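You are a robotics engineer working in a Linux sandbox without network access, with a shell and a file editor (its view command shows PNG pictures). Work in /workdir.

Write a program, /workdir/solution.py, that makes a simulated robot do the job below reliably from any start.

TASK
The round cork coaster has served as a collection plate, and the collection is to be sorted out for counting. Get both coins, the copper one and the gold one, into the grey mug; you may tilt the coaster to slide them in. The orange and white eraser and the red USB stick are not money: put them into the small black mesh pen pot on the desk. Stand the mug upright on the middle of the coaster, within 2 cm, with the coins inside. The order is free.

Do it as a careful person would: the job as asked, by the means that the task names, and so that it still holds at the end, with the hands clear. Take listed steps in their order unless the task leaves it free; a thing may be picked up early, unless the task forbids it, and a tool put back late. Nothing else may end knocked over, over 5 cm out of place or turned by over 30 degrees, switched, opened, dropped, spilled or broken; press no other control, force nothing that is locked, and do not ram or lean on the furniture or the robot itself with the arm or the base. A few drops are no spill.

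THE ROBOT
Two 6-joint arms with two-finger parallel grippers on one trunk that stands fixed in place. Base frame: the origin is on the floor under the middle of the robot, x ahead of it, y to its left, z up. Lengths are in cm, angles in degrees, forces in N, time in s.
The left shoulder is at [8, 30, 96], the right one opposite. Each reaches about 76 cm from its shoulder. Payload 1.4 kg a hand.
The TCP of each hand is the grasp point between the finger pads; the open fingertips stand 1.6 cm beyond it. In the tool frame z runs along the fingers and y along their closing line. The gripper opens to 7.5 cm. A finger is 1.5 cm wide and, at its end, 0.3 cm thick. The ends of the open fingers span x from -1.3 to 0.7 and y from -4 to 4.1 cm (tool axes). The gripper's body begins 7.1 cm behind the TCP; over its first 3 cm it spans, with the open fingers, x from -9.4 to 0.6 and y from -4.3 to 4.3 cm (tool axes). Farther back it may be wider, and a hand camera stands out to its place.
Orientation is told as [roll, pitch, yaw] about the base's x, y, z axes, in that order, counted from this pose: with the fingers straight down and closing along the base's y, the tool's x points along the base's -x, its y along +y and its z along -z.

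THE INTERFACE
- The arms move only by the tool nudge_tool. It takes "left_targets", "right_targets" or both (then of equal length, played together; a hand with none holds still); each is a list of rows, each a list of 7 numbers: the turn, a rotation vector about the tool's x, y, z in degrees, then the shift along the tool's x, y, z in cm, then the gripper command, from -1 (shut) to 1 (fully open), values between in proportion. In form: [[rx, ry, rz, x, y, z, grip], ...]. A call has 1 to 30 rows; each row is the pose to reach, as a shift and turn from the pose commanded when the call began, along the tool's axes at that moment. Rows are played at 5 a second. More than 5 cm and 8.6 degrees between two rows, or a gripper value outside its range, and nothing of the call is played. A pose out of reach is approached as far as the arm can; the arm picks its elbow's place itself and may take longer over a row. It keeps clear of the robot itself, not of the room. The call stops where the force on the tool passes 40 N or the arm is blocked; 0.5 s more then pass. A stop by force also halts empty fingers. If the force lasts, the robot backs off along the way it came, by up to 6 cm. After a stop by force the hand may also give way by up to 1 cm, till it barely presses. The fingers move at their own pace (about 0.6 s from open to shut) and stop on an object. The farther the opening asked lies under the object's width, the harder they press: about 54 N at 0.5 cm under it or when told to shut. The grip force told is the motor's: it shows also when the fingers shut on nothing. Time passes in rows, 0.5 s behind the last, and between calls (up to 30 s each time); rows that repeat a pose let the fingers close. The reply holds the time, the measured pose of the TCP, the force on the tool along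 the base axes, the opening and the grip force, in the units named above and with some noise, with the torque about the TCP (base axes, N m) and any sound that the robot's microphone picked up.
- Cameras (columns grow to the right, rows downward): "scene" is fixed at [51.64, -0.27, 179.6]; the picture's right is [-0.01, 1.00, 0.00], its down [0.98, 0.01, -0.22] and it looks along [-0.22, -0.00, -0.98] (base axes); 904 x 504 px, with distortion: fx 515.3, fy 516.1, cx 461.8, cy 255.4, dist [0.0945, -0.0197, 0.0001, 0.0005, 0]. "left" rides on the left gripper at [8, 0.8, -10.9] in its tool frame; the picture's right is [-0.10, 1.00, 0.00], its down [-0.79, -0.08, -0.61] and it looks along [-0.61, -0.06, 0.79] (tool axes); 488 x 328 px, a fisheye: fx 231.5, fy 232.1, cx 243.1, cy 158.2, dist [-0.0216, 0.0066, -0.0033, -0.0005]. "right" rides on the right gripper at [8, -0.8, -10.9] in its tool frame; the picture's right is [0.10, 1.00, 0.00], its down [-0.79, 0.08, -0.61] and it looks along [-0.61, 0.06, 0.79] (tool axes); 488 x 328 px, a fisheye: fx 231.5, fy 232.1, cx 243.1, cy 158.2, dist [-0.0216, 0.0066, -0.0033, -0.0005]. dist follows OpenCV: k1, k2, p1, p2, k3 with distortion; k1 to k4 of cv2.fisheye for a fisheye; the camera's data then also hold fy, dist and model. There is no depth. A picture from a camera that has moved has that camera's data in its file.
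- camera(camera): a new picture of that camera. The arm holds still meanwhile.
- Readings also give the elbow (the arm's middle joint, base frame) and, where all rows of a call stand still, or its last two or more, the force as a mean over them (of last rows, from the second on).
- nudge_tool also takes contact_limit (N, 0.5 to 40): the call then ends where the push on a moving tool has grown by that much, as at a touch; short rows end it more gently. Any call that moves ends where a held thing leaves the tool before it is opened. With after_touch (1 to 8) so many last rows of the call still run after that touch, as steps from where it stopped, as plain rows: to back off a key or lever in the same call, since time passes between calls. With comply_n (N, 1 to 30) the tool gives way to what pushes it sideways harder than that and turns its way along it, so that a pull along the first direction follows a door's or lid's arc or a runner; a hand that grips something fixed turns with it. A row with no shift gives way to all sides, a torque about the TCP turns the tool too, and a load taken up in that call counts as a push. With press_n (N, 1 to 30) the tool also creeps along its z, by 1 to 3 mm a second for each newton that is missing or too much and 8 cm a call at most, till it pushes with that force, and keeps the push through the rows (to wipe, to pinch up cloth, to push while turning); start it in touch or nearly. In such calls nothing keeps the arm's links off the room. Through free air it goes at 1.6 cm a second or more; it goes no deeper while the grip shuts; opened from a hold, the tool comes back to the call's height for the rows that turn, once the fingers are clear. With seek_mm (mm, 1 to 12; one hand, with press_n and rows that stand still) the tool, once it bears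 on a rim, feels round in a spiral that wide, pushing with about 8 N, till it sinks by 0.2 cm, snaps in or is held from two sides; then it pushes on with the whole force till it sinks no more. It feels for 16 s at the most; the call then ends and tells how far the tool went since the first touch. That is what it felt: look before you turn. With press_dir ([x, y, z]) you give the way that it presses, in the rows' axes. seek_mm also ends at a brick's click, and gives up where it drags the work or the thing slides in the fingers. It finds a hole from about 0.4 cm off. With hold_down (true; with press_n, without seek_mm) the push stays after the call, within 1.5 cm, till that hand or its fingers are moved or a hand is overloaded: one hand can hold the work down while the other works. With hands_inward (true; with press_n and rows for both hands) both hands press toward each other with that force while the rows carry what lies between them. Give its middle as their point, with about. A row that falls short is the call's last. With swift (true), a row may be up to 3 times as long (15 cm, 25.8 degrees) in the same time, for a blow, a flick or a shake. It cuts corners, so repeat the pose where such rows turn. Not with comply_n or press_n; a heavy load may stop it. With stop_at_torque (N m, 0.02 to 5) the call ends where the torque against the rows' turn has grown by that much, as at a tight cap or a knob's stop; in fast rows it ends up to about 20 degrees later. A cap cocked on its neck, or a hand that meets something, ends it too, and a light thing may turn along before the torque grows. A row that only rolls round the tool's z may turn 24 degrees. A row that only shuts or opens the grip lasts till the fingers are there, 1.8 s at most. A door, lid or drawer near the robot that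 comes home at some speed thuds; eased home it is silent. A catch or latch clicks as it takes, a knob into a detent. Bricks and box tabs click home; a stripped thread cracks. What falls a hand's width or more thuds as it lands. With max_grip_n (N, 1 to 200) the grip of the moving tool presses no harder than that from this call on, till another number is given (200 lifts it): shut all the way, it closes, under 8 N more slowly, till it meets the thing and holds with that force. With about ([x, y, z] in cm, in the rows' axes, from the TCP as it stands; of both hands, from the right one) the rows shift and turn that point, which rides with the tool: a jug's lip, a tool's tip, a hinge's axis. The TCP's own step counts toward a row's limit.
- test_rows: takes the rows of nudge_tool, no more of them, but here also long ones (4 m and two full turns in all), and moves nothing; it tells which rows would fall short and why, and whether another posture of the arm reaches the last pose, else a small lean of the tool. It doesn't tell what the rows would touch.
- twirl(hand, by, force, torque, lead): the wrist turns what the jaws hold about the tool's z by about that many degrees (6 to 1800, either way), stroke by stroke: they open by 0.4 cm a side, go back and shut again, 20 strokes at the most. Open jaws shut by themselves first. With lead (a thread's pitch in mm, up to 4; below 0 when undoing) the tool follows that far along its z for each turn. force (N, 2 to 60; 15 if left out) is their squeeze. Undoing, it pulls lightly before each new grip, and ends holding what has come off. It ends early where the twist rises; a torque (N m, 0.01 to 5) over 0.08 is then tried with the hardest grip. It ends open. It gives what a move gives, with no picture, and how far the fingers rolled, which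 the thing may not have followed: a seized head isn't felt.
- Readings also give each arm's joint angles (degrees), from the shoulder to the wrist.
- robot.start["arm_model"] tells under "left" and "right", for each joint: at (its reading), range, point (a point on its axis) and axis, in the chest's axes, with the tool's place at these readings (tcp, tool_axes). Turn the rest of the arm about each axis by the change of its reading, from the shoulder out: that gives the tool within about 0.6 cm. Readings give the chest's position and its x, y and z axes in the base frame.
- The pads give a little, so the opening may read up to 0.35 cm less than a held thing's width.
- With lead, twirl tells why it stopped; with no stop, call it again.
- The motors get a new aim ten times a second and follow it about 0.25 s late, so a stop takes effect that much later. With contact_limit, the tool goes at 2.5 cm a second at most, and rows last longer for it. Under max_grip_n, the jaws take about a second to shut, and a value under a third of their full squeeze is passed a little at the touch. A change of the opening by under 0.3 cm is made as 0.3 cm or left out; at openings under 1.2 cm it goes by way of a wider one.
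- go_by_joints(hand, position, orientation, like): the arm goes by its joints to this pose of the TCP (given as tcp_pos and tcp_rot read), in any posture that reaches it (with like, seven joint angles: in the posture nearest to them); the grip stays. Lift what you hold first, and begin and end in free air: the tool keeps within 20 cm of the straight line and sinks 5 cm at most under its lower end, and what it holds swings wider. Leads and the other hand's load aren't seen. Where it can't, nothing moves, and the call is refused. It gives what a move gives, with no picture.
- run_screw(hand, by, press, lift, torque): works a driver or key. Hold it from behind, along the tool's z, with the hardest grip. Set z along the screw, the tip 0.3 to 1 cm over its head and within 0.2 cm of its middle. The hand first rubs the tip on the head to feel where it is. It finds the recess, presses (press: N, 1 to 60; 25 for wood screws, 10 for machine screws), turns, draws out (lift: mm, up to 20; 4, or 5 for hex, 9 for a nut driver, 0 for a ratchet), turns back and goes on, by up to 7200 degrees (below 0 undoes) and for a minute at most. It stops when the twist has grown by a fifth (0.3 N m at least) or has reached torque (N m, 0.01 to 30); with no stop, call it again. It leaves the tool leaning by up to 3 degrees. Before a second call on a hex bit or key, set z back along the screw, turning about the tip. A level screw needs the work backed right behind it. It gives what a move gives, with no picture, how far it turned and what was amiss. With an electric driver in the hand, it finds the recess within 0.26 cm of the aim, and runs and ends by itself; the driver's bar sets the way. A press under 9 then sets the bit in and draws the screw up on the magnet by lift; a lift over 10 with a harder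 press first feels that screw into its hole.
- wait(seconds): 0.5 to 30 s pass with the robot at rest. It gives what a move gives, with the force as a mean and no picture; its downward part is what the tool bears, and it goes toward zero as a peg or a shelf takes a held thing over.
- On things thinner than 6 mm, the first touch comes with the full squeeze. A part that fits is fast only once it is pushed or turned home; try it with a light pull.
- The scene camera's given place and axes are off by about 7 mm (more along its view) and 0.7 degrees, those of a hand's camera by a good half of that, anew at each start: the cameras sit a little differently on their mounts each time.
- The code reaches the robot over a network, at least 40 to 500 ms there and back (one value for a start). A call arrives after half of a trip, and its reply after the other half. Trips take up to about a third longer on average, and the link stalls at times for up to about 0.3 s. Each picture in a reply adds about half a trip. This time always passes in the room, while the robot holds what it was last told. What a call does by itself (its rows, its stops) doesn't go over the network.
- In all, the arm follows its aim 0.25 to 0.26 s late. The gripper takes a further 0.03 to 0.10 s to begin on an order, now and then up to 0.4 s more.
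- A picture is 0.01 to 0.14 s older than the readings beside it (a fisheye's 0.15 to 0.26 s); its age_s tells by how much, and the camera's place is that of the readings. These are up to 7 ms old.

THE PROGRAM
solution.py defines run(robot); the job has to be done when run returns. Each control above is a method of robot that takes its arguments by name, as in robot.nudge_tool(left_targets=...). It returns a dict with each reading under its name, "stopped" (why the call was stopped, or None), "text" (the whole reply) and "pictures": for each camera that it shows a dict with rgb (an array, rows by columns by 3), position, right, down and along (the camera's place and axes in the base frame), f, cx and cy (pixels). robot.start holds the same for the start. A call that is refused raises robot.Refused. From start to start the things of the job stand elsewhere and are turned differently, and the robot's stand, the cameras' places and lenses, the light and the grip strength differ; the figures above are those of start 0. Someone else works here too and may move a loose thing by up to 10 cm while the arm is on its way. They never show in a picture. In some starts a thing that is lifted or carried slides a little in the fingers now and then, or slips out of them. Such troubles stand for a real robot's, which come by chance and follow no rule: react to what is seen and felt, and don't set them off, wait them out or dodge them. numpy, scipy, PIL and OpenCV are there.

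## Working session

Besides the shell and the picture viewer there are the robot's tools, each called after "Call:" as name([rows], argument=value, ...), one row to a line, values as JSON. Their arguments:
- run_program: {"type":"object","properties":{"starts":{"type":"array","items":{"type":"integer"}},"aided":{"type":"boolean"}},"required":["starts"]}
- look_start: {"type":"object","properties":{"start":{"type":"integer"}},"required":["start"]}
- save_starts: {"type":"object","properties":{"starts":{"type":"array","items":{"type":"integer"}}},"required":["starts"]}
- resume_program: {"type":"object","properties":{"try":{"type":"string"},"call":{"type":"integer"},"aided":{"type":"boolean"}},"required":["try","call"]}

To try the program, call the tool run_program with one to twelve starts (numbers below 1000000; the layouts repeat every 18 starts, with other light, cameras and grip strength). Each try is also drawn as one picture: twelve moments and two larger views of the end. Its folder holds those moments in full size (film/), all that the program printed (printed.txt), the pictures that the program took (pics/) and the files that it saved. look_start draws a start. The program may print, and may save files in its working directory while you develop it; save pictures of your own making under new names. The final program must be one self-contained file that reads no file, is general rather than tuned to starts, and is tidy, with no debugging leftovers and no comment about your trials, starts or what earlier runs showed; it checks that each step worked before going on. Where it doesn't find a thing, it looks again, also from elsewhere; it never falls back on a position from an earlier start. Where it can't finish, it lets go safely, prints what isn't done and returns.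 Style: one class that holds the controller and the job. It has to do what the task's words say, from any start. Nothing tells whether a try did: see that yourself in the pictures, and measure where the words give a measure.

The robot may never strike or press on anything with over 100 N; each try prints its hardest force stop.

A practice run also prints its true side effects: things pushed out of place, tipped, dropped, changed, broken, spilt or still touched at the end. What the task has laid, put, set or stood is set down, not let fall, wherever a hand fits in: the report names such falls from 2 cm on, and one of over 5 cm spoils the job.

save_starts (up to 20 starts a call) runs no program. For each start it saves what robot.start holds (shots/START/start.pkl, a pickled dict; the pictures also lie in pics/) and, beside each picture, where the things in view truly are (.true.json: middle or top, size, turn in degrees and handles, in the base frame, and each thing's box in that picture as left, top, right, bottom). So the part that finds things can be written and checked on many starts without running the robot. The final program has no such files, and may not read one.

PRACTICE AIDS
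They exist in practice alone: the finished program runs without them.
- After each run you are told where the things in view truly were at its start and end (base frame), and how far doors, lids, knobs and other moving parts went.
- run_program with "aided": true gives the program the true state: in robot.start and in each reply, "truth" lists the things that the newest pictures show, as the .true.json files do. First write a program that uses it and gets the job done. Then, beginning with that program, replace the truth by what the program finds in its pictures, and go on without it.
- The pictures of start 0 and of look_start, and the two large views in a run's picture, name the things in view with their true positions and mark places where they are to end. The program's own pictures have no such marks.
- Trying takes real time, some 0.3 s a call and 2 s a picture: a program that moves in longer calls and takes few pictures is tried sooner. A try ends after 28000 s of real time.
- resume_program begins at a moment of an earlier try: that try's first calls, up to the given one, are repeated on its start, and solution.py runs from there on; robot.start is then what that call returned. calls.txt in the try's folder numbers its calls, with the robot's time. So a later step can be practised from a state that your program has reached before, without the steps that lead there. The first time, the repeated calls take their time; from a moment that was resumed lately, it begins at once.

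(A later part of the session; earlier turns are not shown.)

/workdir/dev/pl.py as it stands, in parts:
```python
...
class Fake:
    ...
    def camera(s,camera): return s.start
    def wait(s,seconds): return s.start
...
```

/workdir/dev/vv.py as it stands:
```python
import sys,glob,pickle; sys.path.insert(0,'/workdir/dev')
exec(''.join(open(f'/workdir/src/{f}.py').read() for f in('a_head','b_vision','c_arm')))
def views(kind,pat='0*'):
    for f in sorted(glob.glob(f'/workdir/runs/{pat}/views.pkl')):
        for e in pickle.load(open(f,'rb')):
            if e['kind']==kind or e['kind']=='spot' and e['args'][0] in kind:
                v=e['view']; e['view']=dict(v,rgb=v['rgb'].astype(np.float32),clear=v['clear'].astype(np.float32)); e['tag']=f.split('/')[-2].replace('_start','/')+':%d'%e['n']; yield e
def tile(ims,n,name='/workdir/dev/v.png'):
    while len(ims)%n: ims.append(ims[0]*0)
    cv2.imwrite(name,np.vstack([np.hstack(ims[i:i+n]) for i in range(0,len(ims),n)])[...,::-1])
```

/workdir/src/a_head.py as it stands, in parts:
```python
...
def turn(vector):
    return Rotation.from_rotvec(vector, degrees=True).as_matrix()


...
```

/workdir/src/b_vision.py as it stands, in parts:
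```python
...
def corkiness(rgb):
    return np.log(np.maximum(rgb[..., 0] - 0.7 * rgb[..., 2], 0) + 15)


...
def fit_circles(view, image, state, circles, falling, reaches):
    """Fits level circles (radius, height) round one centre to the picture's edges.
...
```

```bash
cd /workdir; ./lg 013_start6 0 150 | cut -c1-150
```

```text
1 <scene> mug: [40.0,-1.6,84.5] 310.00 [(mug,0.88)]
1 <scene> coaster: [27.8,22.6,75.6]  [(coaster,0.96)]
1 <scene> pen pot: [61.8,-21.0,84.8]  [(pen pot,0.66)]
8 <right> mug: [40.0,-1.6,84.5] 310.00 sh[2.5,-0.2,-0.5] [(mug,0.79),(share,0.91,[0.3,-2.2,-0.5])]
12 <right> mug: [40.0,-1.6,84.5] 310.00 sh[2.5,-0.2,-0.4] [(mug,0.83),(share,0.96,[-0.6,0.8,0.0])]
12 levelled [2.5,-0.2,-0.4] [-0.4,-1.4,0.0] [('[-0.1,-0.0,-0.1]','0.71'),('[-0.1,-0.1,-0.0]','0.60'),('[-0.1,-0.0,-0.1]','0.63')]
12 move_coin
22 <left> coaster: [27.8,22.6,75.6]  sh[2.6,0.2,-0.1] [(coaster,0.95),(share,1.0,[0.0,-0.1,-0.1])]
26 <left> coaster: [27.8,22.6,75.6]  sh[2.6,0.2,-0.1] [(coaster,0.96),(share,1.0,[0.0,0.0,-0.1])]
26 levelled [2.6,0.2,-0.1] [0.1,-0.1,-0.0] [('[0.1,0.2,0.2]','0.63'),('[0.1,0.2,0.2]','0.70'),('[0.1,0.2,0.2]','0.74')]
29 <left> coaster: [27.8,22.6,75.6]  sh[2.6,0.2,-0.1] [(coaster,0.96),(share,1.0,[0.1,0.0,0.0])]
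29 spot_coins <left> [27.8,22.6,75.6] 4.50 => ([29.5,21.3,75.7],[25.8,22.8,75.7])  [(peak,0.42,[29.5,21.3]),(peak,0.4,[25.8,22.8])]
29 pinch left [29.5,21.3,75.7]
38 <left> coaster 6: [27.8,22.6,75.6]  sh[2.7,0.1,0.1] [(coaster,0.94),(share,0.9,[0.3,-0.1,0.2])]
38 spot_coins <left> [29.5,21.3,75.7] 1.90 => ([29.5,21.4,75.7])  [(peak,0.68,[29.5,21.4])]
38 straddle left coin {[29.5,21.4,77.2] left cost=0.00 y-35/l-0/r0} f slack=(0.25,0.45)
42 spot_coins <left> [29.5,21.4,75.7] 1.90 => ([29.4,21.5,75.7])  [(peak,0.58,[29.4,21.5])]
42 => None  [(high,0.1,[0.28,-0.04])]
42 grasp left coin (1.80,2.70) 200 <(72,3)> pressing=True
46 drop_into left mug 0.70
50 <left> mug: [40.0,-1.6,84.5] 310.00 sh[2.5,0.2,-0.6] [(mug,0.82),(share,0.72,[0.3,-0.0,-0.5])]
60 move_coin
67 <left> coaster: [27.8,22.6,75.6]  sh[2.6,0.0,-0.2] [(coaster,0.95),(share,1.0,[0.1,0.0,0.4])]
67 spot_coins <left> [27.8,22.6,75.6] 4.50 => ([25.8,22.8,75.7])  [(peak,0.4,[25.8,22.8])]
67 pinch left [25.8,22.8,75.7]
76 <left> coaster 6: [27.8,22.6,75.6]  sh[2.7,0.1,-0.0] [(coaster,0.94),(share,0.79,[-0.3,0.0,0.2])]
76 spot_coins <left> [25.8,22.8,75.7] 1.90 => ([25.8,22.9,75.7])  [(peak,0.66,[25.8,22.9])]
76 straddle left coin {[25.8,22.9,77.2] left cost=0.01 y-65/l-0/r0} f slack=(0.25,0.45)
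80 spot_coins <left> [25.8,22.9,75.7] 1.90 => ([25.7,23.0,75.7])  [(peak,0.57,[25.7,23.0])]
80 => None  [(high,0.3,[0.11,-0.05])]
80 grasp left coin (1.80,2.70) 200 <(72,3)> pressing=True
83 !!! the fingers missed the coin: they shut to 0.0 cm
83 move_coin
86 <scene> coaster: [28.4,23.0,75.6]  [(coaster,0.96)]
90 <left> coaster: [28.4,23.0,75.6]  sh[2.6,0.1,-0.2] [(coaster,0.94),(share,1.0,[0.1,0.0,0.1])]
90 spot_coins <left> [28.4,23.0,75.6] 4.50 => ([26.7,23.3,75.7])  [(peak,0.41,[26.7,23.3])]
90 pinch left [26.7,23.3,75.7]
99 <left> coaster 6: [28.4,23.0,75.6]  sh[2.7,0.0,-0.1] [(coaster,0.95),(share,0.8,[-0.4,0.5,0.1])]
99 spot_coins <left> [26.7,23.3,75.7] 1.90 => ([26.7,23.6,75.7])  [(peak,0.74,[26.7,23.6])]
99 straddle left coin {[26.7,23.6,77.2] left cost=0.04 y73/l-0/r0} f slack=(0.25,0.45)
103 spot_coins <left> [26.7,23.6,75.7] 1.90 => ([26.5,23.4,75.7])  [(peak,0.69,[26.5,23.4])]
103 => None  [(high,0.2,[0.15,0.2])]
103 grasp left coin (1.80,2.70) 200 <(72,3)> pressing=True
106 !!! the fingers missed the coin: they shut to 0.0 cm
106 move_coin
113 <left> coaster: [28.0,23.0,75.6]  sh[2.8,0.0,-0.1] [(coaster,0.95),(share,1.0,[0.2,-0.2,0.1])]
113 spot_coins <left> [28.0,23.0,75.6] 4.50 => ([26.1,23.4,75.7])  [(peak,0.42,[26.1,23.4])]
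113 pinch left [26.1,23.4,75.7]
122 <left> coaster 6: [28.0,23.0,75.6]  sh[2.9,0.1,0.0] [(coaster,0.93),(share,0.81,[-0.4,-0.1,0.2])]
122 spot_coins <left> [26.1,23.4,75.7] 1.90 => ([26.1,23.5,75.7])  [(peak,0.8,[26.1,23.5])]
122 straddle left coin {[26.1,23.5,77.2] left cost=0.00 y-85/l-0/r0} f slack=(0.25,0.45)
126 spot_coins <left> [26.1,23.5,75.7] 1.90 => ([26.1,23.5,75.7])  [(peak,0.71,[26.1,23.5])]
126 => None  [(high,0.22,[-0.02,-0.0])]
126 grasp left coin (1.80,2.70) 200 <(72,3)> pressing=True
129 !!! the fingers missed the coin: they shut to 0.0 cm
129 move_coin
133 <scene> coaster: [27.0,23.0,75.6]  [(coaster,0.96)]
137 <left> coaster: [27.0,23.0,75.6]  sh[2.7,0.1,-0.1] [(coaster,0.95),(share,1.0,[0.2,0.1,0.1])]
137 spot_coins <left> [27.0,23.0,75.6] 4.50 => ([25.7,23.4,75.7])  [(peak,0.32,[25.7,23.4])]
137 pinch left [25.7,23.4,75.7]
146 <left> coaster 6: [27.0,23.0,75.6]  sh[2.8,0.1,0.0] [(coaster,0.93),(share,0.81,[-0.0,-0.0,0.2])]
146 spot_coins <left> [25.7,23.4,75.7] 1.90 => ([25.0,23.5,75.7])  [(peak,0.69,[25.0,23.5])]
146 straddle left coin {[25.0,23.5,77.2] left cost=0.99 y-87/l-0/r0} f slack=(0.25,0.45)
```

```bash
cd /workdir; ./lg 013_start6 38 46 -m | cut -c1-150; ./lg 013_start6 76 84 -m | cut -c1-150;  ./lg 013_start6 99 107 -m | cut -c1-150; ./lg 013_start6 122 130 -m | cut -c1-150; ./lg 013_start6 146 185 -m | cut -c1-150; ./sheet 013_start6 42 80 103 126
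```

```text
38 <left> coaster 6: [27.8,22.6,75.6]  sh[2.7,0.1,0.1] [(coaster,0.94),(share,0.9,[0.3,-0.1,0.2])]
38 spot_coins <left> [29.5,21.3,75.7] 1.90 => ([29.5,21.4,75.7])  [(peak,0.68,[29.5,21.4])]
38 workable {[29.5,21.4,77.2] left cost=0.00 y-35/l-0/r0} pinch the coin =>
38 straddle left coin {[29.5,21.4,77.2] left cost=0.00 y-35/l-0/r0} f slack=(0.25,0.45)
39 . l 1r  -> [26.9,21.3,78.8] [-0.3,0.0,-34.8] w=3.7 F=[-1.0,-0.8,2.0]
40 . l 10r {'press_n': 3} -> [27.0,21.2,77.2] [-0.3,-0.1,-34.8] w=3.7 F=[-0.4,-0.6,1.6]
42 spot_coins <left> [29.5,21.4,75.7] 1.90 => ([29.4,21.5,75.7])  [(peak,0.58,[29.4,21.5])]
42 => None  [(high,0.1,[0.28,-0.04])]
42 grasp left coin (1.80,2.70) 200 <(72,3)> pressing=True
43 . l 6r {'press_n': 3,'max_grip_n': 200} -> [26.9,21.2,77.1] [-0.3,0.1,-34.8] w=2.27 F=[-1.4,-0.5,6.9]
44 . l 2r {'max_grip_n': 200} -> [26.9,21.2,77.1] [-0.3,0.1,-34.8] w=2.27 F=[-0.6,-0.8,7.4]
45 . l 3r  -> [26.5,21.5,79.2] [-0.5,1.0,-34.8] w=2.27 F=[-0.1,0.5,-3.2]
46 . l 1r  -> [27.0,21.2,80.1] [-0.3,-0.3,-34.8] w=2.27 F=[0.1,-0.5,-1.8]
46 drop_into left mug 0.70
46 home_in left f f reach into the mug
46 workable {[39.8,-1.5,83.5] left cost=-0.85 y-28/l20/r0} reach into the mug =>
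46 travel left [39.8,-1.5,90.0] y-28/l20/r0 within=0.90
76 <left> coaster 6: [27.8,22.6,75.6]  sh[2.7,0.1,-0.0] [(coaster,0.94),(share,0.79,[-0.3,0.0,0.2])]
76 spot_coins <left> [25.8,22.8,75.7] 1.90 => ([25.8,22.9,75.7])  [(peak,0.66,[25.8,22.9])]
76 workable {[25.8,22.9,77.2] left cost=0.01 y-65/l-0/r0} pinch the coin =>
76 straddle left coin {[25.8,22.9,77.2] left cost=0.01 y-65/l-0/r0} f slack=(0.25,0.45)
77 . l 1r  -> [23.0,22.8,78.8] [-0.5,-0.7,-64.8] w=3.67 F=[0.4,2.0,2.3]
78 . l 10r {'press_n': 3} -> [23.0,22.8,77.5] [-0.6,-0.6,-64.8] w=3.67 F=[1.0,-0.3,2.2]
80 spot_coins <left> [25.8,22.9,75.7] 1.90 => ([25.7,23.0,75.7])  [(peak,0.57,[25.7,23.0])]
80 => None  [(high,0.3,[0.11,-0.05])]
80 grasp left coin (1.80,2.70) 200 <(72,3)> pressing=True
81 . l 6r {'press_n': 3,'max_grip_n': 200} -> [23.1,22.8,77.4] [-0.3,-0.5,-64.8] w=0.0 F=[-0.8,0.9,6.0]
82 . l 2r {'max_grip_n': 200} -> [23.1,22.8,77.4] [-0.3,-0.5,-64.8] w=0.0 F=[0.2,1.4,5.9]
83 . l 2r  -> [22.9,22.9,77.4] [-0.6,-0.2,-64.8] w=3.7 F=[-0.9,1.4,0.9]
83 !!! the fingers missed the coin: they shut to 0.0 cm
83 move_coin
83 survey coaster mug
83 travel left [42.6,30.4,88.2] y-0/l0/r1 within=1.00
84 . l 25r  -> [39.7,30.4,89.8] [0.4,-0.6,-0.7] w=3.7 F=[-5.4,-0.1,-1.3]
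99 <left> coaster 6: [28.4,23.0,75.6]  sh[2.7,0.0,-0.1] [(coaster,0.95),(share,0.8,[-0.4,0.5,0.1])]
99 spot_coins <left> [26.7,23.3,75.7] 1.90 => ([26.7,23.6,75.7])  [(peak,0.74,[26.7,23.6])]
99 workable {[26.7,23.6,77.2] left cost=0.04 y73/l-0/r0} pinch the coin =>
99 straddle left coin {[26.7,23.6,77.2] left cost=0.04 y73/l-0/r0} f slack=(0.25,0.45)
100 . l 1r  -> [24.0,23.5,78.9] [-0.7,0.3,72.5] w=3.7 F=[-0.1,-1.3,1.8]
101 . l 10r {'press_n': 3} -> [24.0,23.5,77.5] [-0.7,0.3,72.5] w=3.7 F=[-0.1,-0.5,4.2]
103 spot_coins <left> [26.7,23.6,75.7] 1.90 => ([26.5,23.4,75.7])  [(peak,0.69,[26.5,23.4])]
103 => None  [(high,0.2,[0.15,0.2])]
103 grasp left coin (1.80,2.70) 200 <(72,3)> pressing=True
104 . l 6r {'press_n': 3,'max_grip_n': 200} -> [24.0,23.5,77.4] [-0.4,0.3,72.5] w=0.0 F=[-1.9,0.4,7.2]
105 . l 2r {'max_grip_n': 200} -> [24.0,23.5,77.4] [-0.4,0.3,72.5] w=0.0 F=[-1.0,0.0,5.0]
106 . l 2r  -> [24.0,23.4,77.5] [-0.5,0.5,72.5] w=3.7 F=[-0.2,0.4,0.3]
106 !!! the fingers missed the coin: they shut to 0.0 cm
106 move_coin
106 survey coaster mug
106 travel left [42.5,30.3,88.3] y-0/l-0/r1 within=1.00
107 . l 25r  -> [39.5,30.4,90.0] [0.7,-0.5,0.5] w=3.7 F=[-7.9,-1.0,-1.1]
122 <left> coaster 6: [28.0,23.0,75.6]  sh[2.9,0.1,0.0] [(coaster,0.93),(share,0.81,[-0.4,-0.1,0.2])]
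122 spot_coins <left> [26.1,23.4,75.7] 1.90 => ([26.1,23.5,75.7])  [(peak,0.8,[26.1,23.5])]
122 workable {[26.1,23.5,77.2] left cost=0.00 y-85/l-0/r0} pinch the coin =>
122 straddle left coin {[26.1,23.5,77.2] left cost=0.00 y-85/l-0/r0} f slack=(0.25,0.45)
123 . l 1r  -> [23.3,23.4,78.7] [0.2,-0.3,-85.2] w=3.7 F=[0.3,-0.4,3.2]
124 . l 10r {'press_n': 3} -> [23.2,23.5,77.4] [0.1,-0.3,-85.2] w=3.7 F=[-0.4,-0.1,1.5]
126 spot_coins <left> [26.1,23.5,75.7] 1.90 => ([26.1,23.5,75.7])  [(peak,0.71,[26.1,23.5])]
126 => None  [(high,0.22,[-0.02,-0.0])]
126 grasp left coin (1.80,2.70) 200 <(72,3)> pressing=True
127 . l 6r {'press_n': 3,'max_grip_n': 200} -> [23.2,23.5,77.3] [0.3,-0.3,-85.2] w=0.0 F=[-0.9,-0.2,6.2]
128 . l 2r {'max_grip_n': 200} -> [23.2,23.6,77.3] [0.3,-0.2,-85.2] w=0.0 F=[0.2,-0.1,5.8]
129 . l 2r  -> [23.2,23.6,77.4] [0.2,-0.1,-85.2] w=3.7 F=[-0.3,0.0,0.7]
129 !!! the fingers missed the coin: they shut to 0.0 cm
129 move_coin
129 survey coaster mug
129 travel left [42.7,30.4,88.3] y-0/l0/r1 within=1.00
130 . l 26r  -> [36.2,27.6,90.8] [0.6,-0.2,-18.1] w=3.7 F=[2.5,-0.7,0.2]
146 <left> coaster 6: [27.0,23.0,75.6]  sh[2.8,0.1,0.0] [(coaster,0.93),(share,0.81,[-0.0,-0.0,0.2])]
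146 spot_coins <left> [25.7,23.4,75.7] 1.90 => ([25.0,23.5,75.7])  [(peak,0.69,[25.0,23.5])]
146 workable {[25.0,23.5,77.2] left cost=0.99 y-87/l-0/r0} pinch the coin =>
146 straddle left coin {[25.0,23.5,77.2] left cost=0.99 y-87/l-0/r0} f slack=(0.25,0.45)
147 . l 1r  -> [22.1,23.6,78.7] [-0.1,-0.2,-86.2] w=3.7 F=[3.9,-1.5,-1.5]
148 . l 1r  -> [22.0,23.4,78.7] [-0.1,-0.1,-86.5] w=3.7 F=[-1.8,2.6,1.3]
149 . l 1r  -> [22.2,23.3,78.8] [0.1,-0.2,-86.5] w=3.7 F=[-0.3,0.6,-1.0]
150 . l 10r {'press_n': 3} -> [22.6,23.1,77.7] [0.5,-0.5,-86.5] w=3.7 F=[-0.3,1.7,1.8]
152 spot_coins <left> [25.0,23.5,75.7] 1.90 => ([25.0,23.6,75.7])  [(peak,0.75,[25.0,23.6])]
152 => None  [(high,0.52,[0.43,-0.28])]
152 grasp left coin (1.80,2.70) 200 <(72,3)> pressing=True
153 . l 6r {'press_n': 3,'max_grip_n': 200} -> [22.5,23.1,77.4] [0.6,-0.6,-86.4] w=0.0 F=[-1.1,1.3,6.6]
154 . l 2r {'max_grip_n': 200} -> [22.6,23.1,77.4] [0.7,-0.6,-86.4] w=0.0 F=[-1.9,0.0,5.8]
155 . l 2r  -> [22.6,23.2,77.4] [0.8,-0.4,-86.4] w=3.7 F=[0.6,0.4,-0.4]
155 !!! the fingers missed the coin: they shut to 0.0 cm
155 move_coin
155 survey coaster mug
155 travel left [42.6,30.4,88.0] y-0/l0/r1 within=1.00
156 . l 26r  -> [36.0,27.5,90.8] [0.2,0.3,-18.8] w=3.7 F=[-4.9,-0.2,-1.4]
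157 . l 5r  -> [39.7,30.2,90.5] [0.4,-0.4,0.1] w=3.7 F=[-5.5,-0.8,-1.3]
158 . l 1r  -> [40.1,30.3,88.8] [0.4,-0.6,0.2] w=3.7 F=[-0.4,-0.8,2.5]
159 <scene> coaster: [25.4,23.0,75.6]  [(coaster,0.96)]
159 coin_on_coaster
159 best_hand f take a coin to the mug => left
159 home_in left f f look at the coaster
159 workable {[25.4,23.0,90.0] left cost=0.69 y0/l-0/r0} look at the coaster =>
159 travel left [25.4,23.0,90.0] y0/l-0/r0 within=0.90
160 . l 10r  -> [22.8,23.0,90.3] [0.0,0.7,0.3] w=3.7 F=[0.3,2.0,-0.6]
161 notice_moves coaster pen pot mug => ()  [(mug,0.87),(coaster,0.96),(pen pot,0.64)]
163 <left> coaster: [25.4,23.0,75.6]  sh[2.6,0.2,-0.2] [(coaster,0.95),(share,1.0,[-0.0,-0.4,0.4])]
163 workable {[25.4,23.0,90.0] left cost=0.55 y0/l-0/r0} look at the coaster =>
163 spot_coins <left> [25.4,23.0,75.6] 4.50 => ([23.3,23.5,75.7])  [(peak,0.39,[23.3,23.5])]
163 pinch left [23.3,23.5,75.7]
163 home_in left f f pinch the coin above=3
163 !!! the left arm has no way to pinch the coin
163 move_coin
163 survey coaster mug
163 travel left [42.4,30.5,88.4] y-0/l1/r1 within=1.00
164 . l 9r  -> [39.5,30.2,90.3] [0.2,-0.9,0.1] w=3.7 F=[-8.1,-0.5,-1.3]
165 . l 1r  -> [40.0,30.3,88.9] [0.2,-0.4,0.2] w=3.7 F=[-0.2,-0.6,1.6]
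166 coin_on_coaster
166 best_hand f take a coin to the mug => left
166 home_in left f f look at the coaster
166 workable {[25.4,23.0,90.0] left cost=0.72 y-20/l-0/r0} look at the coaster =>
166 travel left [25.4,23.0,90.0] y-20/l-0/r0 within=0.90
167 . l 10r  -> [22.8,23.0,90.0] [-0.2,1.2,-19.8] w=3.7 F=[5.5,-2.8,1.4]
168 notice_moves coaster pen pot mug => ()  [(mug,0.87),(coaster,0.75),(pen pot,0.64)]
170 <left> coaster: [25.4,23.0,75.6]  sh[2.6,0.2,-0.1] [(coaster,0.95),(share,1.0,[0.2,-0.1,0.1])]
170 workable {[25.4,23.0,90.0] left cost=0.47 y-20/l-0/r0} look at the coaster =>
170 spot_coins <left> [25.4,23.0,75.6] 4.50 => ([23.5,23.4,75.7])  [(peak,0.47,[23.5,23.4])]
170 pinch left [23.5,23.4,75.7]
170 home_in left f f pinch the coin above=3
170 !!! the left arm has no way to pinch the coin
170 move_coin
170 survey coaster mug
170 travel left [42.4,30.5,88.5] y-0/l1/r1 within=1.00
171 . l 9r  -> [39.8,30.0,90.2] [0.1,-1.1,0.1] w=3.7 F=[-7.3,-1.2,-1.2]
172 . l 1r  -> [40.0,30.2,89.0] [0.4,-0.9,0.1] w=3.7 F=[0.1,-0.6,1.6]
173 coin_on_coaster
173 best_hand f take a coin to the mug => left
173 home_in left f f look at the coaster
173 workable {[25.4,23.0,90.0] left cost=0.78 y-40/l-0/r0} look at the coaster =>
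173 travel left [25.4,23.0,90.0] y-40/l-0/r0 within=0.90
174 . l 10r  -> [22.7,23.4,90.0] [-1.0,1.3,-39.6] w=3.7 F=[4.7,-1.0,0.6]
175 notice_moves coaster pen pot mug => ()  [(mug,0.87),(coaster,0.59),(pen pot,0.64)]
177 <left> coaster: [25.4,23.0,75.6]  sh[2.6,0.1,-0.0] [(coaster,0.95),(share,1.0,[0.2,-0.0,0.0])]
177 workable {[25.4,23.0,90.0] left cost=0.51 y-40/l-0/r0} look at the coaster =>
177 spot_coins <left> [25.4,23.0,75.6] 4.50 => ([23.4,23.4,75.7])  [(peak,0.56,[23.4,23.4])]
177 pinch left [23.4,23.4,75.7]
177 home_in left f f pinch the coin above=3
177 !!! the left arm has no way to pinch the coin
177 move_coin
177 survey coaster mug
177 travel left [42.4,30.5,88.5] y-0/l1/r1 within=1.00
178 . l 9r  -> [39.8,30.0,90.0] [0.3,-0.9,-1.1] w=3.7 F=[-6.2,-0.8,-1.0]
179 . l 1r  -> [40.0,30.3,88.7] [0.2,-0.6,0.1] w=3.7 F=[0.2,0.2,1.4]
180 coin_on_coaster
180 best_hand f take a coin to the mug => left
180 home_in left f f look at the coaster
180 workable {[25.4,23.0,90.0] left cost=1.29 y-40/l-0/r0} look at the coaster =>
180 travel left [25.4,23.0,90.0] y-40/l-0/r0 within=0.90
181 . l 10r  -> [23.0,22.6,90.1] [-1.0,0.8,-38.8] w=3.7 F=[2.4,-0.5,1.4]
182 notice_moves coaster pen pot mug => ()  [(mug,0.87),(coaster,0.38),(pen pot,0.66)]
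184 <left> coaster: [25.4,23.0,75.6]  sh[2.6,0.1,-0.1] [(coaster,0.95),(share,1.0,[0.1,-0.0,-0.0])]
184 workable {[25.4,23.0,90.0] left cost=1.02 y-40/l-0/r0} look at the coaster =>
184 spot_coins <left> [25.4,23.0,75.6] 4.50 => ([23.4,23.4,75.7])  [(peak,0.47,[23.4,23.4])]
184 pinch left [23.4,23.4,75.7]
184 home_in left f f pinch the coin above=3
184 !!! the left arm has no way to pinch the coin
184 move_coin
184 survey coaster mug
184 travel left [42.4,30.4,88.5] y-0/l1/r1 within=1.00
185 . l 9r  -> [39.7,30.4,90.0] [0.1,-0.8,-0.9] w=3.7 F=[-8.4,-0.3,-1.5]
```

View /workdir/dev/v.png

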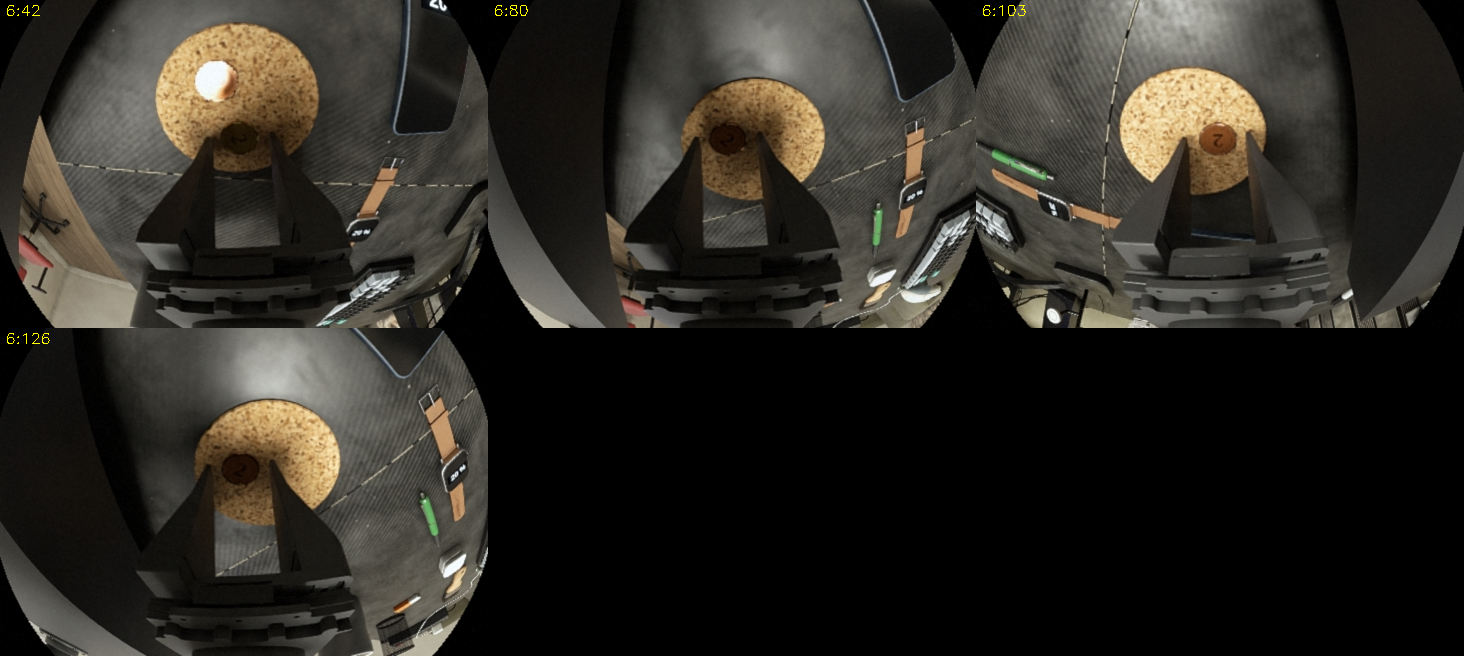

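```bash
cd /workdir; cat dev/cache.py; cat dev/rec.py; cat dev/vc.py
```

```text
# replay runs with their own code, and store every hand view given to spot / spot_coins
import sys,os,io,contextlib; sys.path.insert(0,'/workdir/dev')
from rec import *
for d in sorted(glob.glob('/workdir/runs/0[1-9]*')):
    if os.path.exists(d+'/views.pkl') or not os.path.exists(d+'/rec.pkl') or d<'/workdir/runs/012': continue
    G={}; exec(open(d+'/solution.py').read(),G); S=G['Sorter']; out=[]; R=Replay(d.split('/')[-1])
    def hook(name):
        f=getattr(S,name)
        def g(self,view,*a,**k):
            if view['camera']!='scene':
                v=G['posed'](view['unposed'],*self.pose(view['camera'])); v={x:y for x,y in v.items() if x not in('past load',)}
                out.append(dict(kind=name,n=R.n,args=a,view=dict(v,rgb=v['rgb'].astype(np.float16),clear=v['clear'].astype(np.uint8)),places=dict(self.places),pose=self.pose(view['camera']),inmug=self.coins_in_mug))
            return f(self,view,*a,**k)
        setattr(S,name,g)
    hook('spot'); hook('spot_coins')
    try:
        with contextlib.redirect_stdout(io.StringIO()): G['run'](R,'/tmp/replay.txt')
    except Exception as e: print(d,repr(e))
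    pickle.dump(out,open(d+'/views.pkl','wb')); print(d,len(out),R.n)
import glob,pickle,cv2,numpy as np
def rundir(a): return sorted(glob.glob(f'/workdir/runs/{a}*'))[0]
def picmap(d):
    st,rec=pickle.load(open(d+'/rec.pkl','rb'))
    files=[f for f in sorted(glob.glob(d+'/pics/*.png'),key=lambda f:int(f.split('/')[-1].split('_')[0])) if not f.split('/')[-1].startswith('000_')]
    calls=[i+1 for i,r in enumerate(rec) if r[0]=='camera']
    files=files[len(files)-len(calls):]
    return st,rec,dict(zip(calls,files))
class Replay:
    Refused=ValueError
    def __init__(s,a):
        s.start,s.rec,s.files=picmap(rundir(a)); s.n=0
    def reply(s,n):
        k,kw,r=s.rec[n-1]
        if k=='camera':
            c=kw['camera']; r=dict(r,pictures={c:dict(r['pictures'][c],rgb=cv2.imread(s.files[n])[...,::-1].copy())})
        return r
    def __getattr__(s,k):
        def call(**kw):
            s.n+=1
            if s.n>len(s.rec) or s.rec[s.n-1][0]!=k: raise StopIteration(f'replay diverged at {s.n}')
            return s.reply(s.n)
        return call
from vv import *
ims=[]
for e in views('spot_coins',sys.argv[1] if len(sys.argv)>1 else '0*'):
    c,reach=e['args']; v=e['view']; cc=e['places']['coaster']
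    if len(sys.argv)>2 and (reach>3)!=(sys.argv[2]=='far'): continue
    sc,pts=coin_scores(v,cc,5,cc); sc[np.linalg.norm((pts-cc)[...,:2],axis=-1)>4.5]=0; DEBUG.clear(); peaks(sc,pts,.1,1.9); s=[d[1] for d in DEBUG[:3]]
    rgb,seen,_=plan_view(v,cc,5.3,75.7,.075); im=np.clip(rgb*1.2,0,255).astype(np.uint8); im[~seen]//=3; im=im.copy()
    cv2.putText(im,f"{e['tag'][4:]} n{2-e['inmug']}",(2,12),0,.4,(255,255,255)); cv2.putText(im,' '.join(map(str,s)),(2,138),0,.4,(255,255,255)); ims.append(im); print(e['tag'],2-e['inmug'],s,end=' | ')
tile(ims,9)
```

```bash
cd /workdir; cat dev/vv.py; python3 dev/cache.py; cat > dev/t1.py <<'E'
from vv import *
for e in views('spot_coins',sys.argv[1]):
    c,reach=e['args']; v=dict(e['view'],doubt=(20,5)); cc=e['places']['coaster']
    if reach>3: continue
    pos,tool=e['pose']; out=[]
    for R,Z in ((5.0,75.6),):
        pl,err,share=fit_circles(v,corkiness(v['rgb']),np.r_[cc[:2],0,0,0],[(R,Z)],True,(9,7,5,3,2,2))
        t=turn([*err[:2],0])@tool
        print(e['tag'],'z %.1f'%pos[2],'err',err.round(2),'share %.2f'%share,'roll %.1f pitch %.1f'%(np.degrees(t[2,1]),np.degrees(t[2,0])),'before roll %.1f'%np.degrees(tool[2,1]))
E
python3 dev/t1.py '013_start6'; python3 dev/t1.py '013_start[134]'
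```

```text
import sys,glob,pickle; sys.path.insert(0,'/workdir/dev')
exec(''.join(open(f'/workdir/src/{f}.py').read() for f in('a_head','b_vision','c_arm')))
def views(kind,pat='0*'):
    for f in sorted(glob.glob(f'/workdir/runs/{pat}/views.pkl')):
        for e in pickle.load(open(f,'rb')):
            if e['kind']==kind or e['kind']=='spot' and e['args'][0] in kind:
                v=e['view']; e['view']=dict(v,rgb=v['rgb'].astype(np.float32),clear=v['clear'].astype(np.float32)); e['tag']=f.split('/')[-2].replace('_start','/')+':%d'%e['n']; yield e
def tile(ims,n,name='/workdir/dev/v.png'):
    while len(ims)%n: ims.append(ims[0]*0)
    cv2.imwrite(name,np.vstack([np.hstack(ims[i:i+n]) for i in range(0,len(ims),n)])[...,::-1])
/workdir/runs/013_start1 28 222
/workdir/runs/013_start3 40 434
/workdir/runs/013_start4 27 242
/workdir/runs/013_start5 25 212
/workdir/runs/013_start6 50 297
/workdir/runs/013_start7 36 285
013/6:38 z 80.3 err [ 0.6  -0.09  0.  ] share 0.90 roll 0.8 pitch 0.5 before roll 0.2
013/6:42 z 77.2 err [ 0.66 -0.25  0.16] share 0.86 roll 0.8 pitch 0.3 before roll 0.1
013/6:76 z 80.3 err [-0.04  0.04  0.01] share 0.79 roll -0.2 pitch -0.2 before roll -0.2
013/6:80 z 77.2 err [0.26 0.2  0.34] share 0.71 roll -0.3 pitch 0.2 before roll -0.2
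013/6:99 z 80.2 err [-0.38  0.63  0.06] share 0.80 roll 0.8 pitch 1.1 before roll 0.3
013/6:103 z 77.2 err [-0.7   0.58  0.31] share 0.74 roll 0.0 pitch 0.9 before roll -0.3
013/6:122 z 80.4 err [-0.16  0.11  0.  ] share 0.81 roll -0.1 pitch -0.5 before roll 0.0
013/6:126 z 77.2 err [0.46 0.11 0.29] share 0.72 roll -0.0 pitch 0.3 before roll 0.0
013/6:146 z 80.3 err [ 0.08 -0.07  0.  ] share 0.81 roll 0.1 pitch 0.1 before roll 0.0
013/6:152 z 77.2 err [ 0.07 -0.04  0.54] share 0.74 roll 0.4 pitch -0.1 before roll 0.4
013/1:35 z 80.5 err [ 0.11 -0.    0.01] share 0.89 roll 0.2 pitch -0.3 before roll 0.1
013/1:39 z 77.2 err [ 0.07 -0.01  0.04] share 0.81 roll -0.1 pitch -0.0 before roll -0.2
013/1:70 z 80.3 err [ 0.21  0.16 -0.01] share 0.74 roll 0.7 pitch -0.4 before roll 0.4
013/1:74 z 77.2 err [-0.04 -0.1   0.02] share 0.64 roll -0.2 pitch -0.3 before roll -0.1
013/3:26 z 79.9 err [-0.12 -0.17 -0.01] share 0.87 roll -0.3 pitch -0.1 before roll -0.0
013/3:33 z 77.2 err [-0.06 -0.23  0.13] share 0.84 roll -0.2 pitch -0.4 before roll 0.0
013/3:67 z 80.4 err [-0.36  0.24  0.04] share 0.76 roll 0.1 pitch 0.7 before roll -0.0
013/3:73 z 77.2 err [-0.37  0.18  0.14] share 0.70 roll -0.0 pitch -0.3 before roll -0.0
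013/3:80 z 77.2 err [-0.55  0.33  0.12] share 0.70 roll -0.0 pitch -0.6 before roll -0.1
013/3:87 z 77.2 err [-0.78  0.46  0.21] share 0.71 roll -0.1 pitch -0.2 before roll -0.2
013/3:113 z 80.2 err [-0.36  0.5   0.01] share 0.86 roll -0.9 pitch -0.6 before roll -0.4
013/3:117 z 77.2 err [-0.71  0.34  0.09] share 0.80 roll -0.6 pitch -0.8 before roll -0.2
013/4:38 z 80.2 err [-0.02  0.74  0.01] share 0.89 roll -0.2 pitch 1.3 before roll -0.3
013/4:42 z 77.2 err [-0.18  0.3   0.06] share 0.86 roll -0.4 pitch 0.4 before roll -0.3
013/4:79 z 80.4 err [0.13 0.36 0.04] share 0.73 roll 0.5 pitch 0.6 before roll 0.3
013/4:83 z 77.2 err [-0.28  0.49  0.05] share 0.67 roll -0.5 pitch 0.9 before roll -0.3
```

```bash
cd /workdir; python3 - <<'E'
import pickle,numpy as np
st,rec=pickle.load(open('runs/013_start6/rec.pkl','rb'))
print(st['arm_model']['left']['range'])
for n in (39,40,43,44,77,78,79,81,82,83,100,101,104,105,123,124,127,128,149,150,153,154):
    k,kw,r=rec[n-1]; print(n,k,r['left_joint angles'],r['left_tcp_pos'],r['left_wrist_force'],r['left_ft_torque'],r['left_opening'])
print(rec[80][2]['text']); print(rec[42][2]['text'])
E
```

```text
[[-148.0, 173.0], [-88.0, 118.0], [0.0, 0.0], [2.0, 175.0], [-88.0, 88.0], [2.0, 178.0], [-118.0, 118.0]]
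39 nudge_tool [24.4, 17.1, 0.0, 133.6, 29.4, 89.7, -10.4] [26.88, 21.29, 78.79] [-1.0, -0.8, 2.0] [0.01, 0.04, 0.02] 3.7
40 nudge_tool [24.5, 20.1, 0.0, 134.4, 25.5, 89.7, -10.3] [26.98, 21.23, 77.25] [-0.4, -0.6, 1.6] [0.0, 0.03, 0.02] 3.7
43 nudge_tool [24.5, 20.4, 0.0, 134.4, 25.4, 89.7, -10.3] [26.94, 21.24, 77.12] [-1.4, -0.5, 6.9] [-0.02, 0.0, 0.01] 2.27
44 nudge_tool [24.5, 20.4, 0.0, 134.4, 25.4, 89.7, -10.3] [26.94, 21.24, 77.12] [-0.6, -0.8, 7.4] [-0.03, 0.01, -0.01] 2.27
77 nudge_tool [30.1, 7.9, 0.0, 145.8, 26.0, 89.2, -34.8] [23.05, 22.76, 78.76] [0.4, 2.0, 2.3] [-0.01, 0.02, -0.05] 3.67
78 nudge_tool [30.0, 10.8, 0.0, 146.6, 22.3, 89.2, -34.8] [23.04, 22.8, 77.51] [1.0, -0.3, 2.2] [0.01, 0.01, 0.02] 3.67
79 wait [30.0, 10.8, 0.0, 146.6, 22.3, 89.2, -34.8] [23.03, 22.8, 77.51] [0.4, -0.2, 2.3] [0.02, 0.01, 0.0] 3.67
81 nudge_tool [30.2, 11.2, 0.0, 146.8, 21.7, 89.4, -34.6] [23.06, 22.79, 77.36] [-0.8, 0.9, 6.0] [-0.06, 0.06, -0.06] 0.0
82 nudge_tool [30.2, 11.2, 0.0, 146.8, 21.7, 89.5, -34.6] [23.06, 22.79, 77.36] [0.2, 1.4, 5.9] [-0.04, 0.08, -0.04] 0.0
83 nudge_tool [30.1, 11.2, 0.0, 146.7, 22.3, 89.4, -34.7] [22.91, 22.88, 77.42] [-0.9, 1.4, 0.9] [0.01, 0.01, -0.01] 3.7
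100 nudge_tool [6.6, 2.6, 0.0, 151.7, 25.0, 89.6, 79.1] [24.0, 23.46, 78.87] [-0.1, -1.3, 1.8] [-0.02, 0.07, 0.03] 3.7
101 nudge_tool [6.5, 6.2, 0.0, 152.9, 20.3, 89.6, 79.0] [24.02, 23.48, 77.49] [-0.1, -0.5, 4.2] [-0.04, 0.06, -0.02] 3.7
104 nudge_tool [6.5, 6.6, 0.0, 152.8, 20.2, 89.6, 79.0] [23.96, 23.51, 77.39] [-1.9, 0.4, 7.2] [0.07, 0.0, 0.02] 0.0
105 nudge_tool [6.5, 6.6, 0.0, 152.8, 20.2, 89.6, 79.0] [23.96, 23.5, 77.4] [-1.0, 0.0, 5.0] [0.08, 0.02, 0.07] 0.0
123 nudge_tool [31.7, 5.6, 0.0, 148.7, 25.3, 89.9, -53.5] [23.27, 23.44, 78.71] [0.3, -0.4, 3.2] [0.01, 0.04, -0.02] 3.7
124 nudge_tool [31.7, 8.9, 0.0, 149.7, 21.1, 89.9, -53.4] [23.22, 23.46, 77.42] [-0.4, -0.1, 1.5] [0.0, 0.03, -0.04] 3.7
127 nudge_tool [31.6, 8.9, 0.0, 149.9, 20.8, 89.9, -53.6] [23.25, 23.54, 77.34] [-0.9, -0.2, 6.2] [-0.07, 0.08, 0.02] 0.0
128 nudge_tool [31.6, 8.9, 0.0, 149.9, 20.8, 90.0, -53.6] [23.25, 23.55, 77.34] [0.2, -0.1, 5.8] [-0.01, 0.12, 0.0] 0.0
149 nudge_tool [33.8, 4.0, 0.0, 150.5, 25.3, 89.9, -52.7] [22.21, 23.33, 78.75] [-0.3, 0.6, -1.0] [0.01, 0.03, 0.0] 3.7
150 nudge_tool [33.8, 6.9, 0.0, 150.9, 21.5, 89.9, -52.7] [22.56, 23.11, 77.71] [-0.3, 1.7, 1.8] [0.02, -0.01, -0.03] 3.7
153 nudge_tool [33.7, 7.6, 0.0, 151.4, 20.1, 89.9, -52.7] [22.54, 23.13, 77.36] [-1.1, 1.3, 6.6] [-0.07, 0.04, -0.05] 0.0
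154 nudge_tool [33.7, 7.6, 0.0, 151.4, 20.1, 90.0, -52.7] [22.55, 23.14, 77.37] [-1.9, 0.0, 5.8] [-0.03, 0.08, 0.03] 0.0
clock: 86.0
left_tcp_pos: [23.06, 22.79, 77.36]
left_tcp_rot: [-0.3, -0.5, -64.8]
left_wrist_force: [-0.8, 0.9, 6.0]
left_mean force: [-0.34, 1.14, 4.84]
left_ft_torque: [-0.06, 0.06, -0.06]
left_opening: 0.0
left_gripper_force: 40.3
left_joint angles: [30.2, 11.2, 0.0, 146.8, 21.7, 89.4, -34.6]
left_elbow: [12.2, 26.4, 121.89]
right_tcp_pos: [39.49, -30.09, 88.92]
right_tcp_rot: [0.6, -0.4, -0.1]
right_wrist_force: [-0.1, 0.5, 1.3]
right_mean force: [-0.21, 0.31, 0.47]
right_ft_torque: [-0.06, 0.01, -0.04]
right_opening: 7.51
right_gripper_force: 0.1
right_joint angles: [-0.4, 25.7, 0.0, 93.7, 60.2, 89.4, -0.3]
right_elbow: [19.39, -30.12, 119.8]
left joints allow a turn about the tool's z of: [40.0, -170.0]
chest position: [0.01, -0.01, 96.01]
chest axes: [[1.0, 0.0, 0.0], [0.0, 1.0, 0.0], [0.0, 0.0, 1.0]]
clock: 41.9
left_tcp_pos: [26.94, 21.24, 77.12]
left_tcp_rot: [-0.3, 0.1, -34.8]
left_wrist_force: [-1.4, -0.5, 6.9]
left_mean force: [-0.99, -0.19, 6.46]
left_ft_torque: [-0.02, 0.0, 0.01]
left_opening: 2.27
left_gripper_force: 51.9
left_joint angles: [24.5, 20.4, 0.0, 134.4, 25.4, 89.7, -10.3]
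left_elbow: [16.2, 25.37, 120.81]
right_tcp_pos: [39.54, -30.03, 89.03]
right_tcp_rot: [0.5, -0.5, 0.0]
right_wrist_force: [1.0, 0.4, 0.7]
right_mean force: [0.67, 0.38, 0.8]
right_ft_torque: [-0.04, 0.01, -0.01]
right_opening: 7.51
right_gripper_force: 0.0
right_joint angles: [-0.3, 25.6, 0.0, 93.6, 60.3, 89.5, -0.3]
right_elbow: [19.39, -30.12, 119.8]
left joints allow a turn about the tool's z of: [110.0, -140.0]
chest position: [0.01, -0.01, 96.01]
chest axes: [[1.0, 0.0, 0.0001], [0.0, 1.0, 0.0], [-0.0001, 0.0, 1.0]]
```

```bash
cd /workdir; python3 - <<'E'
import pickle,numpy as np
st,rec=pickle.load(open('runs/013_start3/rec.pkl','rb'))
for n in range(150,162):
    k,kw,r=rec[n-1]; print(n,k,r['clock'],r['left_tcp_pos'],r['left_wrist_force'],r['left_ft_torque'],r['left_opening'],r['left_gripper_force'],r['stopped'],[l for l in r['text'].split('\n') if 'heard' in l or 'sound' in l])
print(rec[158][2]['text'][:600])
E
cat > solution.py <<'E'
import cv2, numpy as np
def show(r,tag):
    print(tag, r['clock'], r['left_tcp_pos'], r['left_wrist_force'], r['left_opening'], r['left_gripper_force'], [ {k:t[k] for k in ('centre','yaw','tilt','foot_top_z')} for t in r.get('truth',{}).get('things',[]) if t['name']=='mug'] if isinstance(r.get('truth'),dict) else [ {k:t.get(k) for k in ('centre','yaw','tilt','foot_top_z')} for t in r.get('truth',[]) if t['name']=='mug'])
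def run(robot):
    show(robot.start,'start')
    for k in range(3):
        r=robot.camera(camera='left'); show(r,'left')
        r=robot.wait(seconds=0.5)
    r=robot.camera(camera='scene'); show(r,'scene')
    r=robot.camera(camera='right'); show(r,'right')
E
```

```text
150 nudge_tool 197.9 [39.62, 0.5, 84.1] [0.6, 0.8, 3.3] [0.08, 0.06, -0.04] 3.59 0.0 None []
151 nudge_tool 199.5 [39.44, 0.51, 83.94] [-2.6, 3.1, 0.8] [0.04, 0.0, -0.02] 0.61 52.0 None []
152 nudge_tool 200.4 [39.14, 0.8, 84.01] [-3.6, 3.9, -2.2] [0.0, -0.06, -0.06] 0.61 52.6 None []
153 nudge_tool 201.3 [39.11, 0.86, 84.15] [3.7, -2.5, -2.9] [0.17, 0.06, 0.02] 0.61 52.1 None []
154 nudge_tool 202.3 [39.17, 0.84, 84.3] [-0.7, 2.0, -5.3] [0.08, 0.04, 0.0] 0.61 52.0 None []
155 nudge_tool 203.2 [39.44, 0.55, 84.77] [1.3, 0.1, -5.4] [0.11, 0.02, -0.01] 0.61 52.3 None []
156 nudge_tool 204.2 [39.34, 0.74, 85.48] [3.3, -4.2, -5.4] [0.16, 0.01, 0.11] 0.61 51.4 None []
157 nudge_tool 205.1 [39.5, 0.42, 86.19] [-0.1, -0.6, -5.4] [0.13, -0.01, 0.01] 0.61 52.0 None []
158 nudge_tool 206.0 [39.59, 0.35, 87.68] [2.4, -2.4, -2.3] [0.04, 0.06, -0.04] 1.22 0.3 None []
159 nudge_tool 210.2 [23.96, 5.15, 87.58] [-0.4, 0.0, 0.6] [-0.04, -0.02, 0.0] 0.0 39.9 stopped in row 15 (left hand): the held thing left the tool; the commanded pose is now the measured one []
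160 wait 211.9 [23.96, 5.14, 87.58] [0.2, -0.5, -0.3] [0.01, 0.0, -0.02] 0.0 39.9 None []
161 nudge_tool 215.7 [39.57, 29.97, 90.24] [-7.8, -0.7, -2.2] [0.07, -0.08, 0.07] 0.0 40.1 None []
clock: 210.2
left_tcp_pos: [23.96, 5.15, 87.58]
left_tcp_rot: [-1.6, -16.8, 2.4]
left_wrist_force: [-0.4, 0.0, 0.6]
left_ft_torque: [-0.04, -0.02, 0.0]
left_opening: 0.0
left_gripper_force: 39.9
left_joint angles: [54.6, 7.6, 0.0, 119.9, 41.9, 103.1, 55.5]
left_elbow: [9.21, 25.5, 122.2]
right_tcp_pos: [39.25, -30.3, 88.9]
right_tcp_rot: [0.3, 0.3, -0.4]
right_wrist_force: [0.9, 0.2, -0.7]
right_ft_torque: [-0.04, 0.03, 0.0]
right_opening: 3.67
right_gripper_force: 0.0
right_joint angles: [-0.7, 25.8, 0.0, 93.7, 60.8, 89.7, -0.3]
right_elbow: [19.49, -30.19, 119.81]
left joints allow a turn ab
```

Call:
resume_program(try="013_start3", call=157, aided=true)

```text
start 3: the program crashed; ended at 206 s after 1 calls; force stops 0; side effects: mug is still touched; picture: runs/014_start3/film.png
truly, at the start (base frame, cm): coin middle [25.4, 3.6, 75.7], turned -144.0 degrees; mug middle [41.2, -4.3, 79.7], turned -45.0 degrees; coin middle [22.1, 1.2, 75.7], turned -144.0 degrees; eraser middle [50.6, -7.1, 75.6], turned -142.0 degrees; pen pot middle [61.9, -24.1, 79.9], turned 95.0 degrees; red usb stick middle [45.9, -22.6, 75.4], turned 143.0 degrees; coaster top [24.0, 2.0, 75.6], turned -144.0 degrees; buckle watch strap middle [39.2, 20.6, 75.2], turned to 0.9 degrees (shut -20.0, open 75.0); blue phone middle [29.5, 30.2, 75.4], turned 56.0 degrees; phone charging disc middle [56.0, 35.5, 88.1], turned to -0.0 degrees (shut 0.0, open 73.0); smart watch middle [43.1, 17.0, 75.5], turned 47.0 degrees; charging stand middle [58.9, 34.6, 81.7], turned -34.0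 degrees; long watch strap middle [47.9, 12.5, 75.2], turned to 0.8 degrees (shut -20.0, open 75.0); pen middle [44.8, 9.4, 75.5], turned -43.0 degrees; control key middle [57.0, 14.9, 77.6], slid to -0.0 (shut 0.0, open 0.4); caps lock key middle [60.1, 17.2, 77.7], slid to -0.0 (shut 0.0, open 0.4)
truly, at the end (base frame, cm): coin middle [39.9, -3.1, 78.1], turned -152.0 degrees; mug middle [41.2, -4.3, 82.0], turned -44.0 degrees; coin middle [40.2, -2.8, 78.3], turned -145.0 degrees; eraser middle [50.6, -7.1, 75.6], turned -142.0 degrees; pen pot middle [61.9, -24.1, 79.9], turned 95.0 degrees; red usb stick middle [45.9, -22.6, 75.4], turned 143.0 degrees; coaster top [24.1, 1.7, 75.6], turned -144.0 degrees; pen middle [44.8, 9.4, 75.5], turned -43.0 degrees; long watch strap middle [47.9, 12.5, 75.2], turned to 0.8 degrees (shut -20.0, open 75.0); coaster middle [24.1, 1.7, 75.3], turned -144.0 degrees; earbud case lid middle [56.9, 0.4, 77.1], turned to -0.0 degrees (shut 0.0, open 105.0); smart watch middle [43.1, 17.0, 75.5], turned 47.0 degrees; earbud case middle [56.9, 0.4, 75.8], turned -53.0 degrees; buckle watch strap middle [39.2, 20.6, 75.2], turned to 0.9 degrees (shut -20.0, open 75.0); control key middle [57.0, 14.9, 77.6], slid to -0.0 (shut 0.0, open 0.4); system key middle [58.6, 13.2, 77.6], slid to -0.0 (shut 0.0, open 0.4)
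truly, parts that move: buckle watch strap turns from -20 (shut) to 75 (open) degrees: 0.9 at the start, 0.9 to 0.9 on the way, 0.9 at the end; phone charging disc turns from 0 (shut) to 73 (open) degrees: -0 at the start, -0 to -0 on the way, -0 at the end; long watch strap turns from -20 (shut) to 75 (open) degrees: 0.8 at the start, 0.8 to 0.8 on the way, 0.8 at the end; control key slides from 0 (shut) to 4 (open) mm: -0 at the start, -0 to -0 on the way, -0 at the end; caps lock key slides from 0 (shut) to 4 (open) mm: -0 at the start, -0 to -0 on the way, -0 at the end; earbud case lid turns from 0 (shut) to 105 (open) degrees: -0 at the start, -0 to -0 on the way, -0 at the end; system key slides from 0 (shut) to 4 (open) mm: -0 at the start, -0 to -0 on the way, -0 at the end; alt key slides from 0 (shut) to 4 (open) mm: -0 at the start, -0 to -0 on the way, -0 at the end
start 205.1 [39.51, 0.43, 86.19] [-0.3, 0.9, -5.3] 0.61 52.0 [{'centre': [41.2, -4.3, 82.0], 'yaw': -44.0, 'tilt': 1, 'foot_top_z': [77.1, 86.9]}]
Traceback (most recent call last):
  File "solution.py", line 7, in run
    r=robot.camera(camera='left'); show(r,'left')
                                   ~~~~^^^^^^^^^^
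  File "solution.py", line 3, in show
    print(tag, r['clock'], r['left_tcp_pos'], r['left_wrist_force'], r['left_opening'], r['left_gripper_force'], [ {k:t[k] for k in ('centre','yaw','tilt','foot_top_z')} for t in r.get('truth',{}).get('things',[]) if t['name']=='mug'] if isinstance(r.get('truth'),dict) else [ {k:t.get(k) for k in ('centre','yaw','tilt','foot_top_z')} for t in r.get('truth',[]) if t['name']=='mug'])
               ~^^^^^^^^^
KeyError: 'clock'
```

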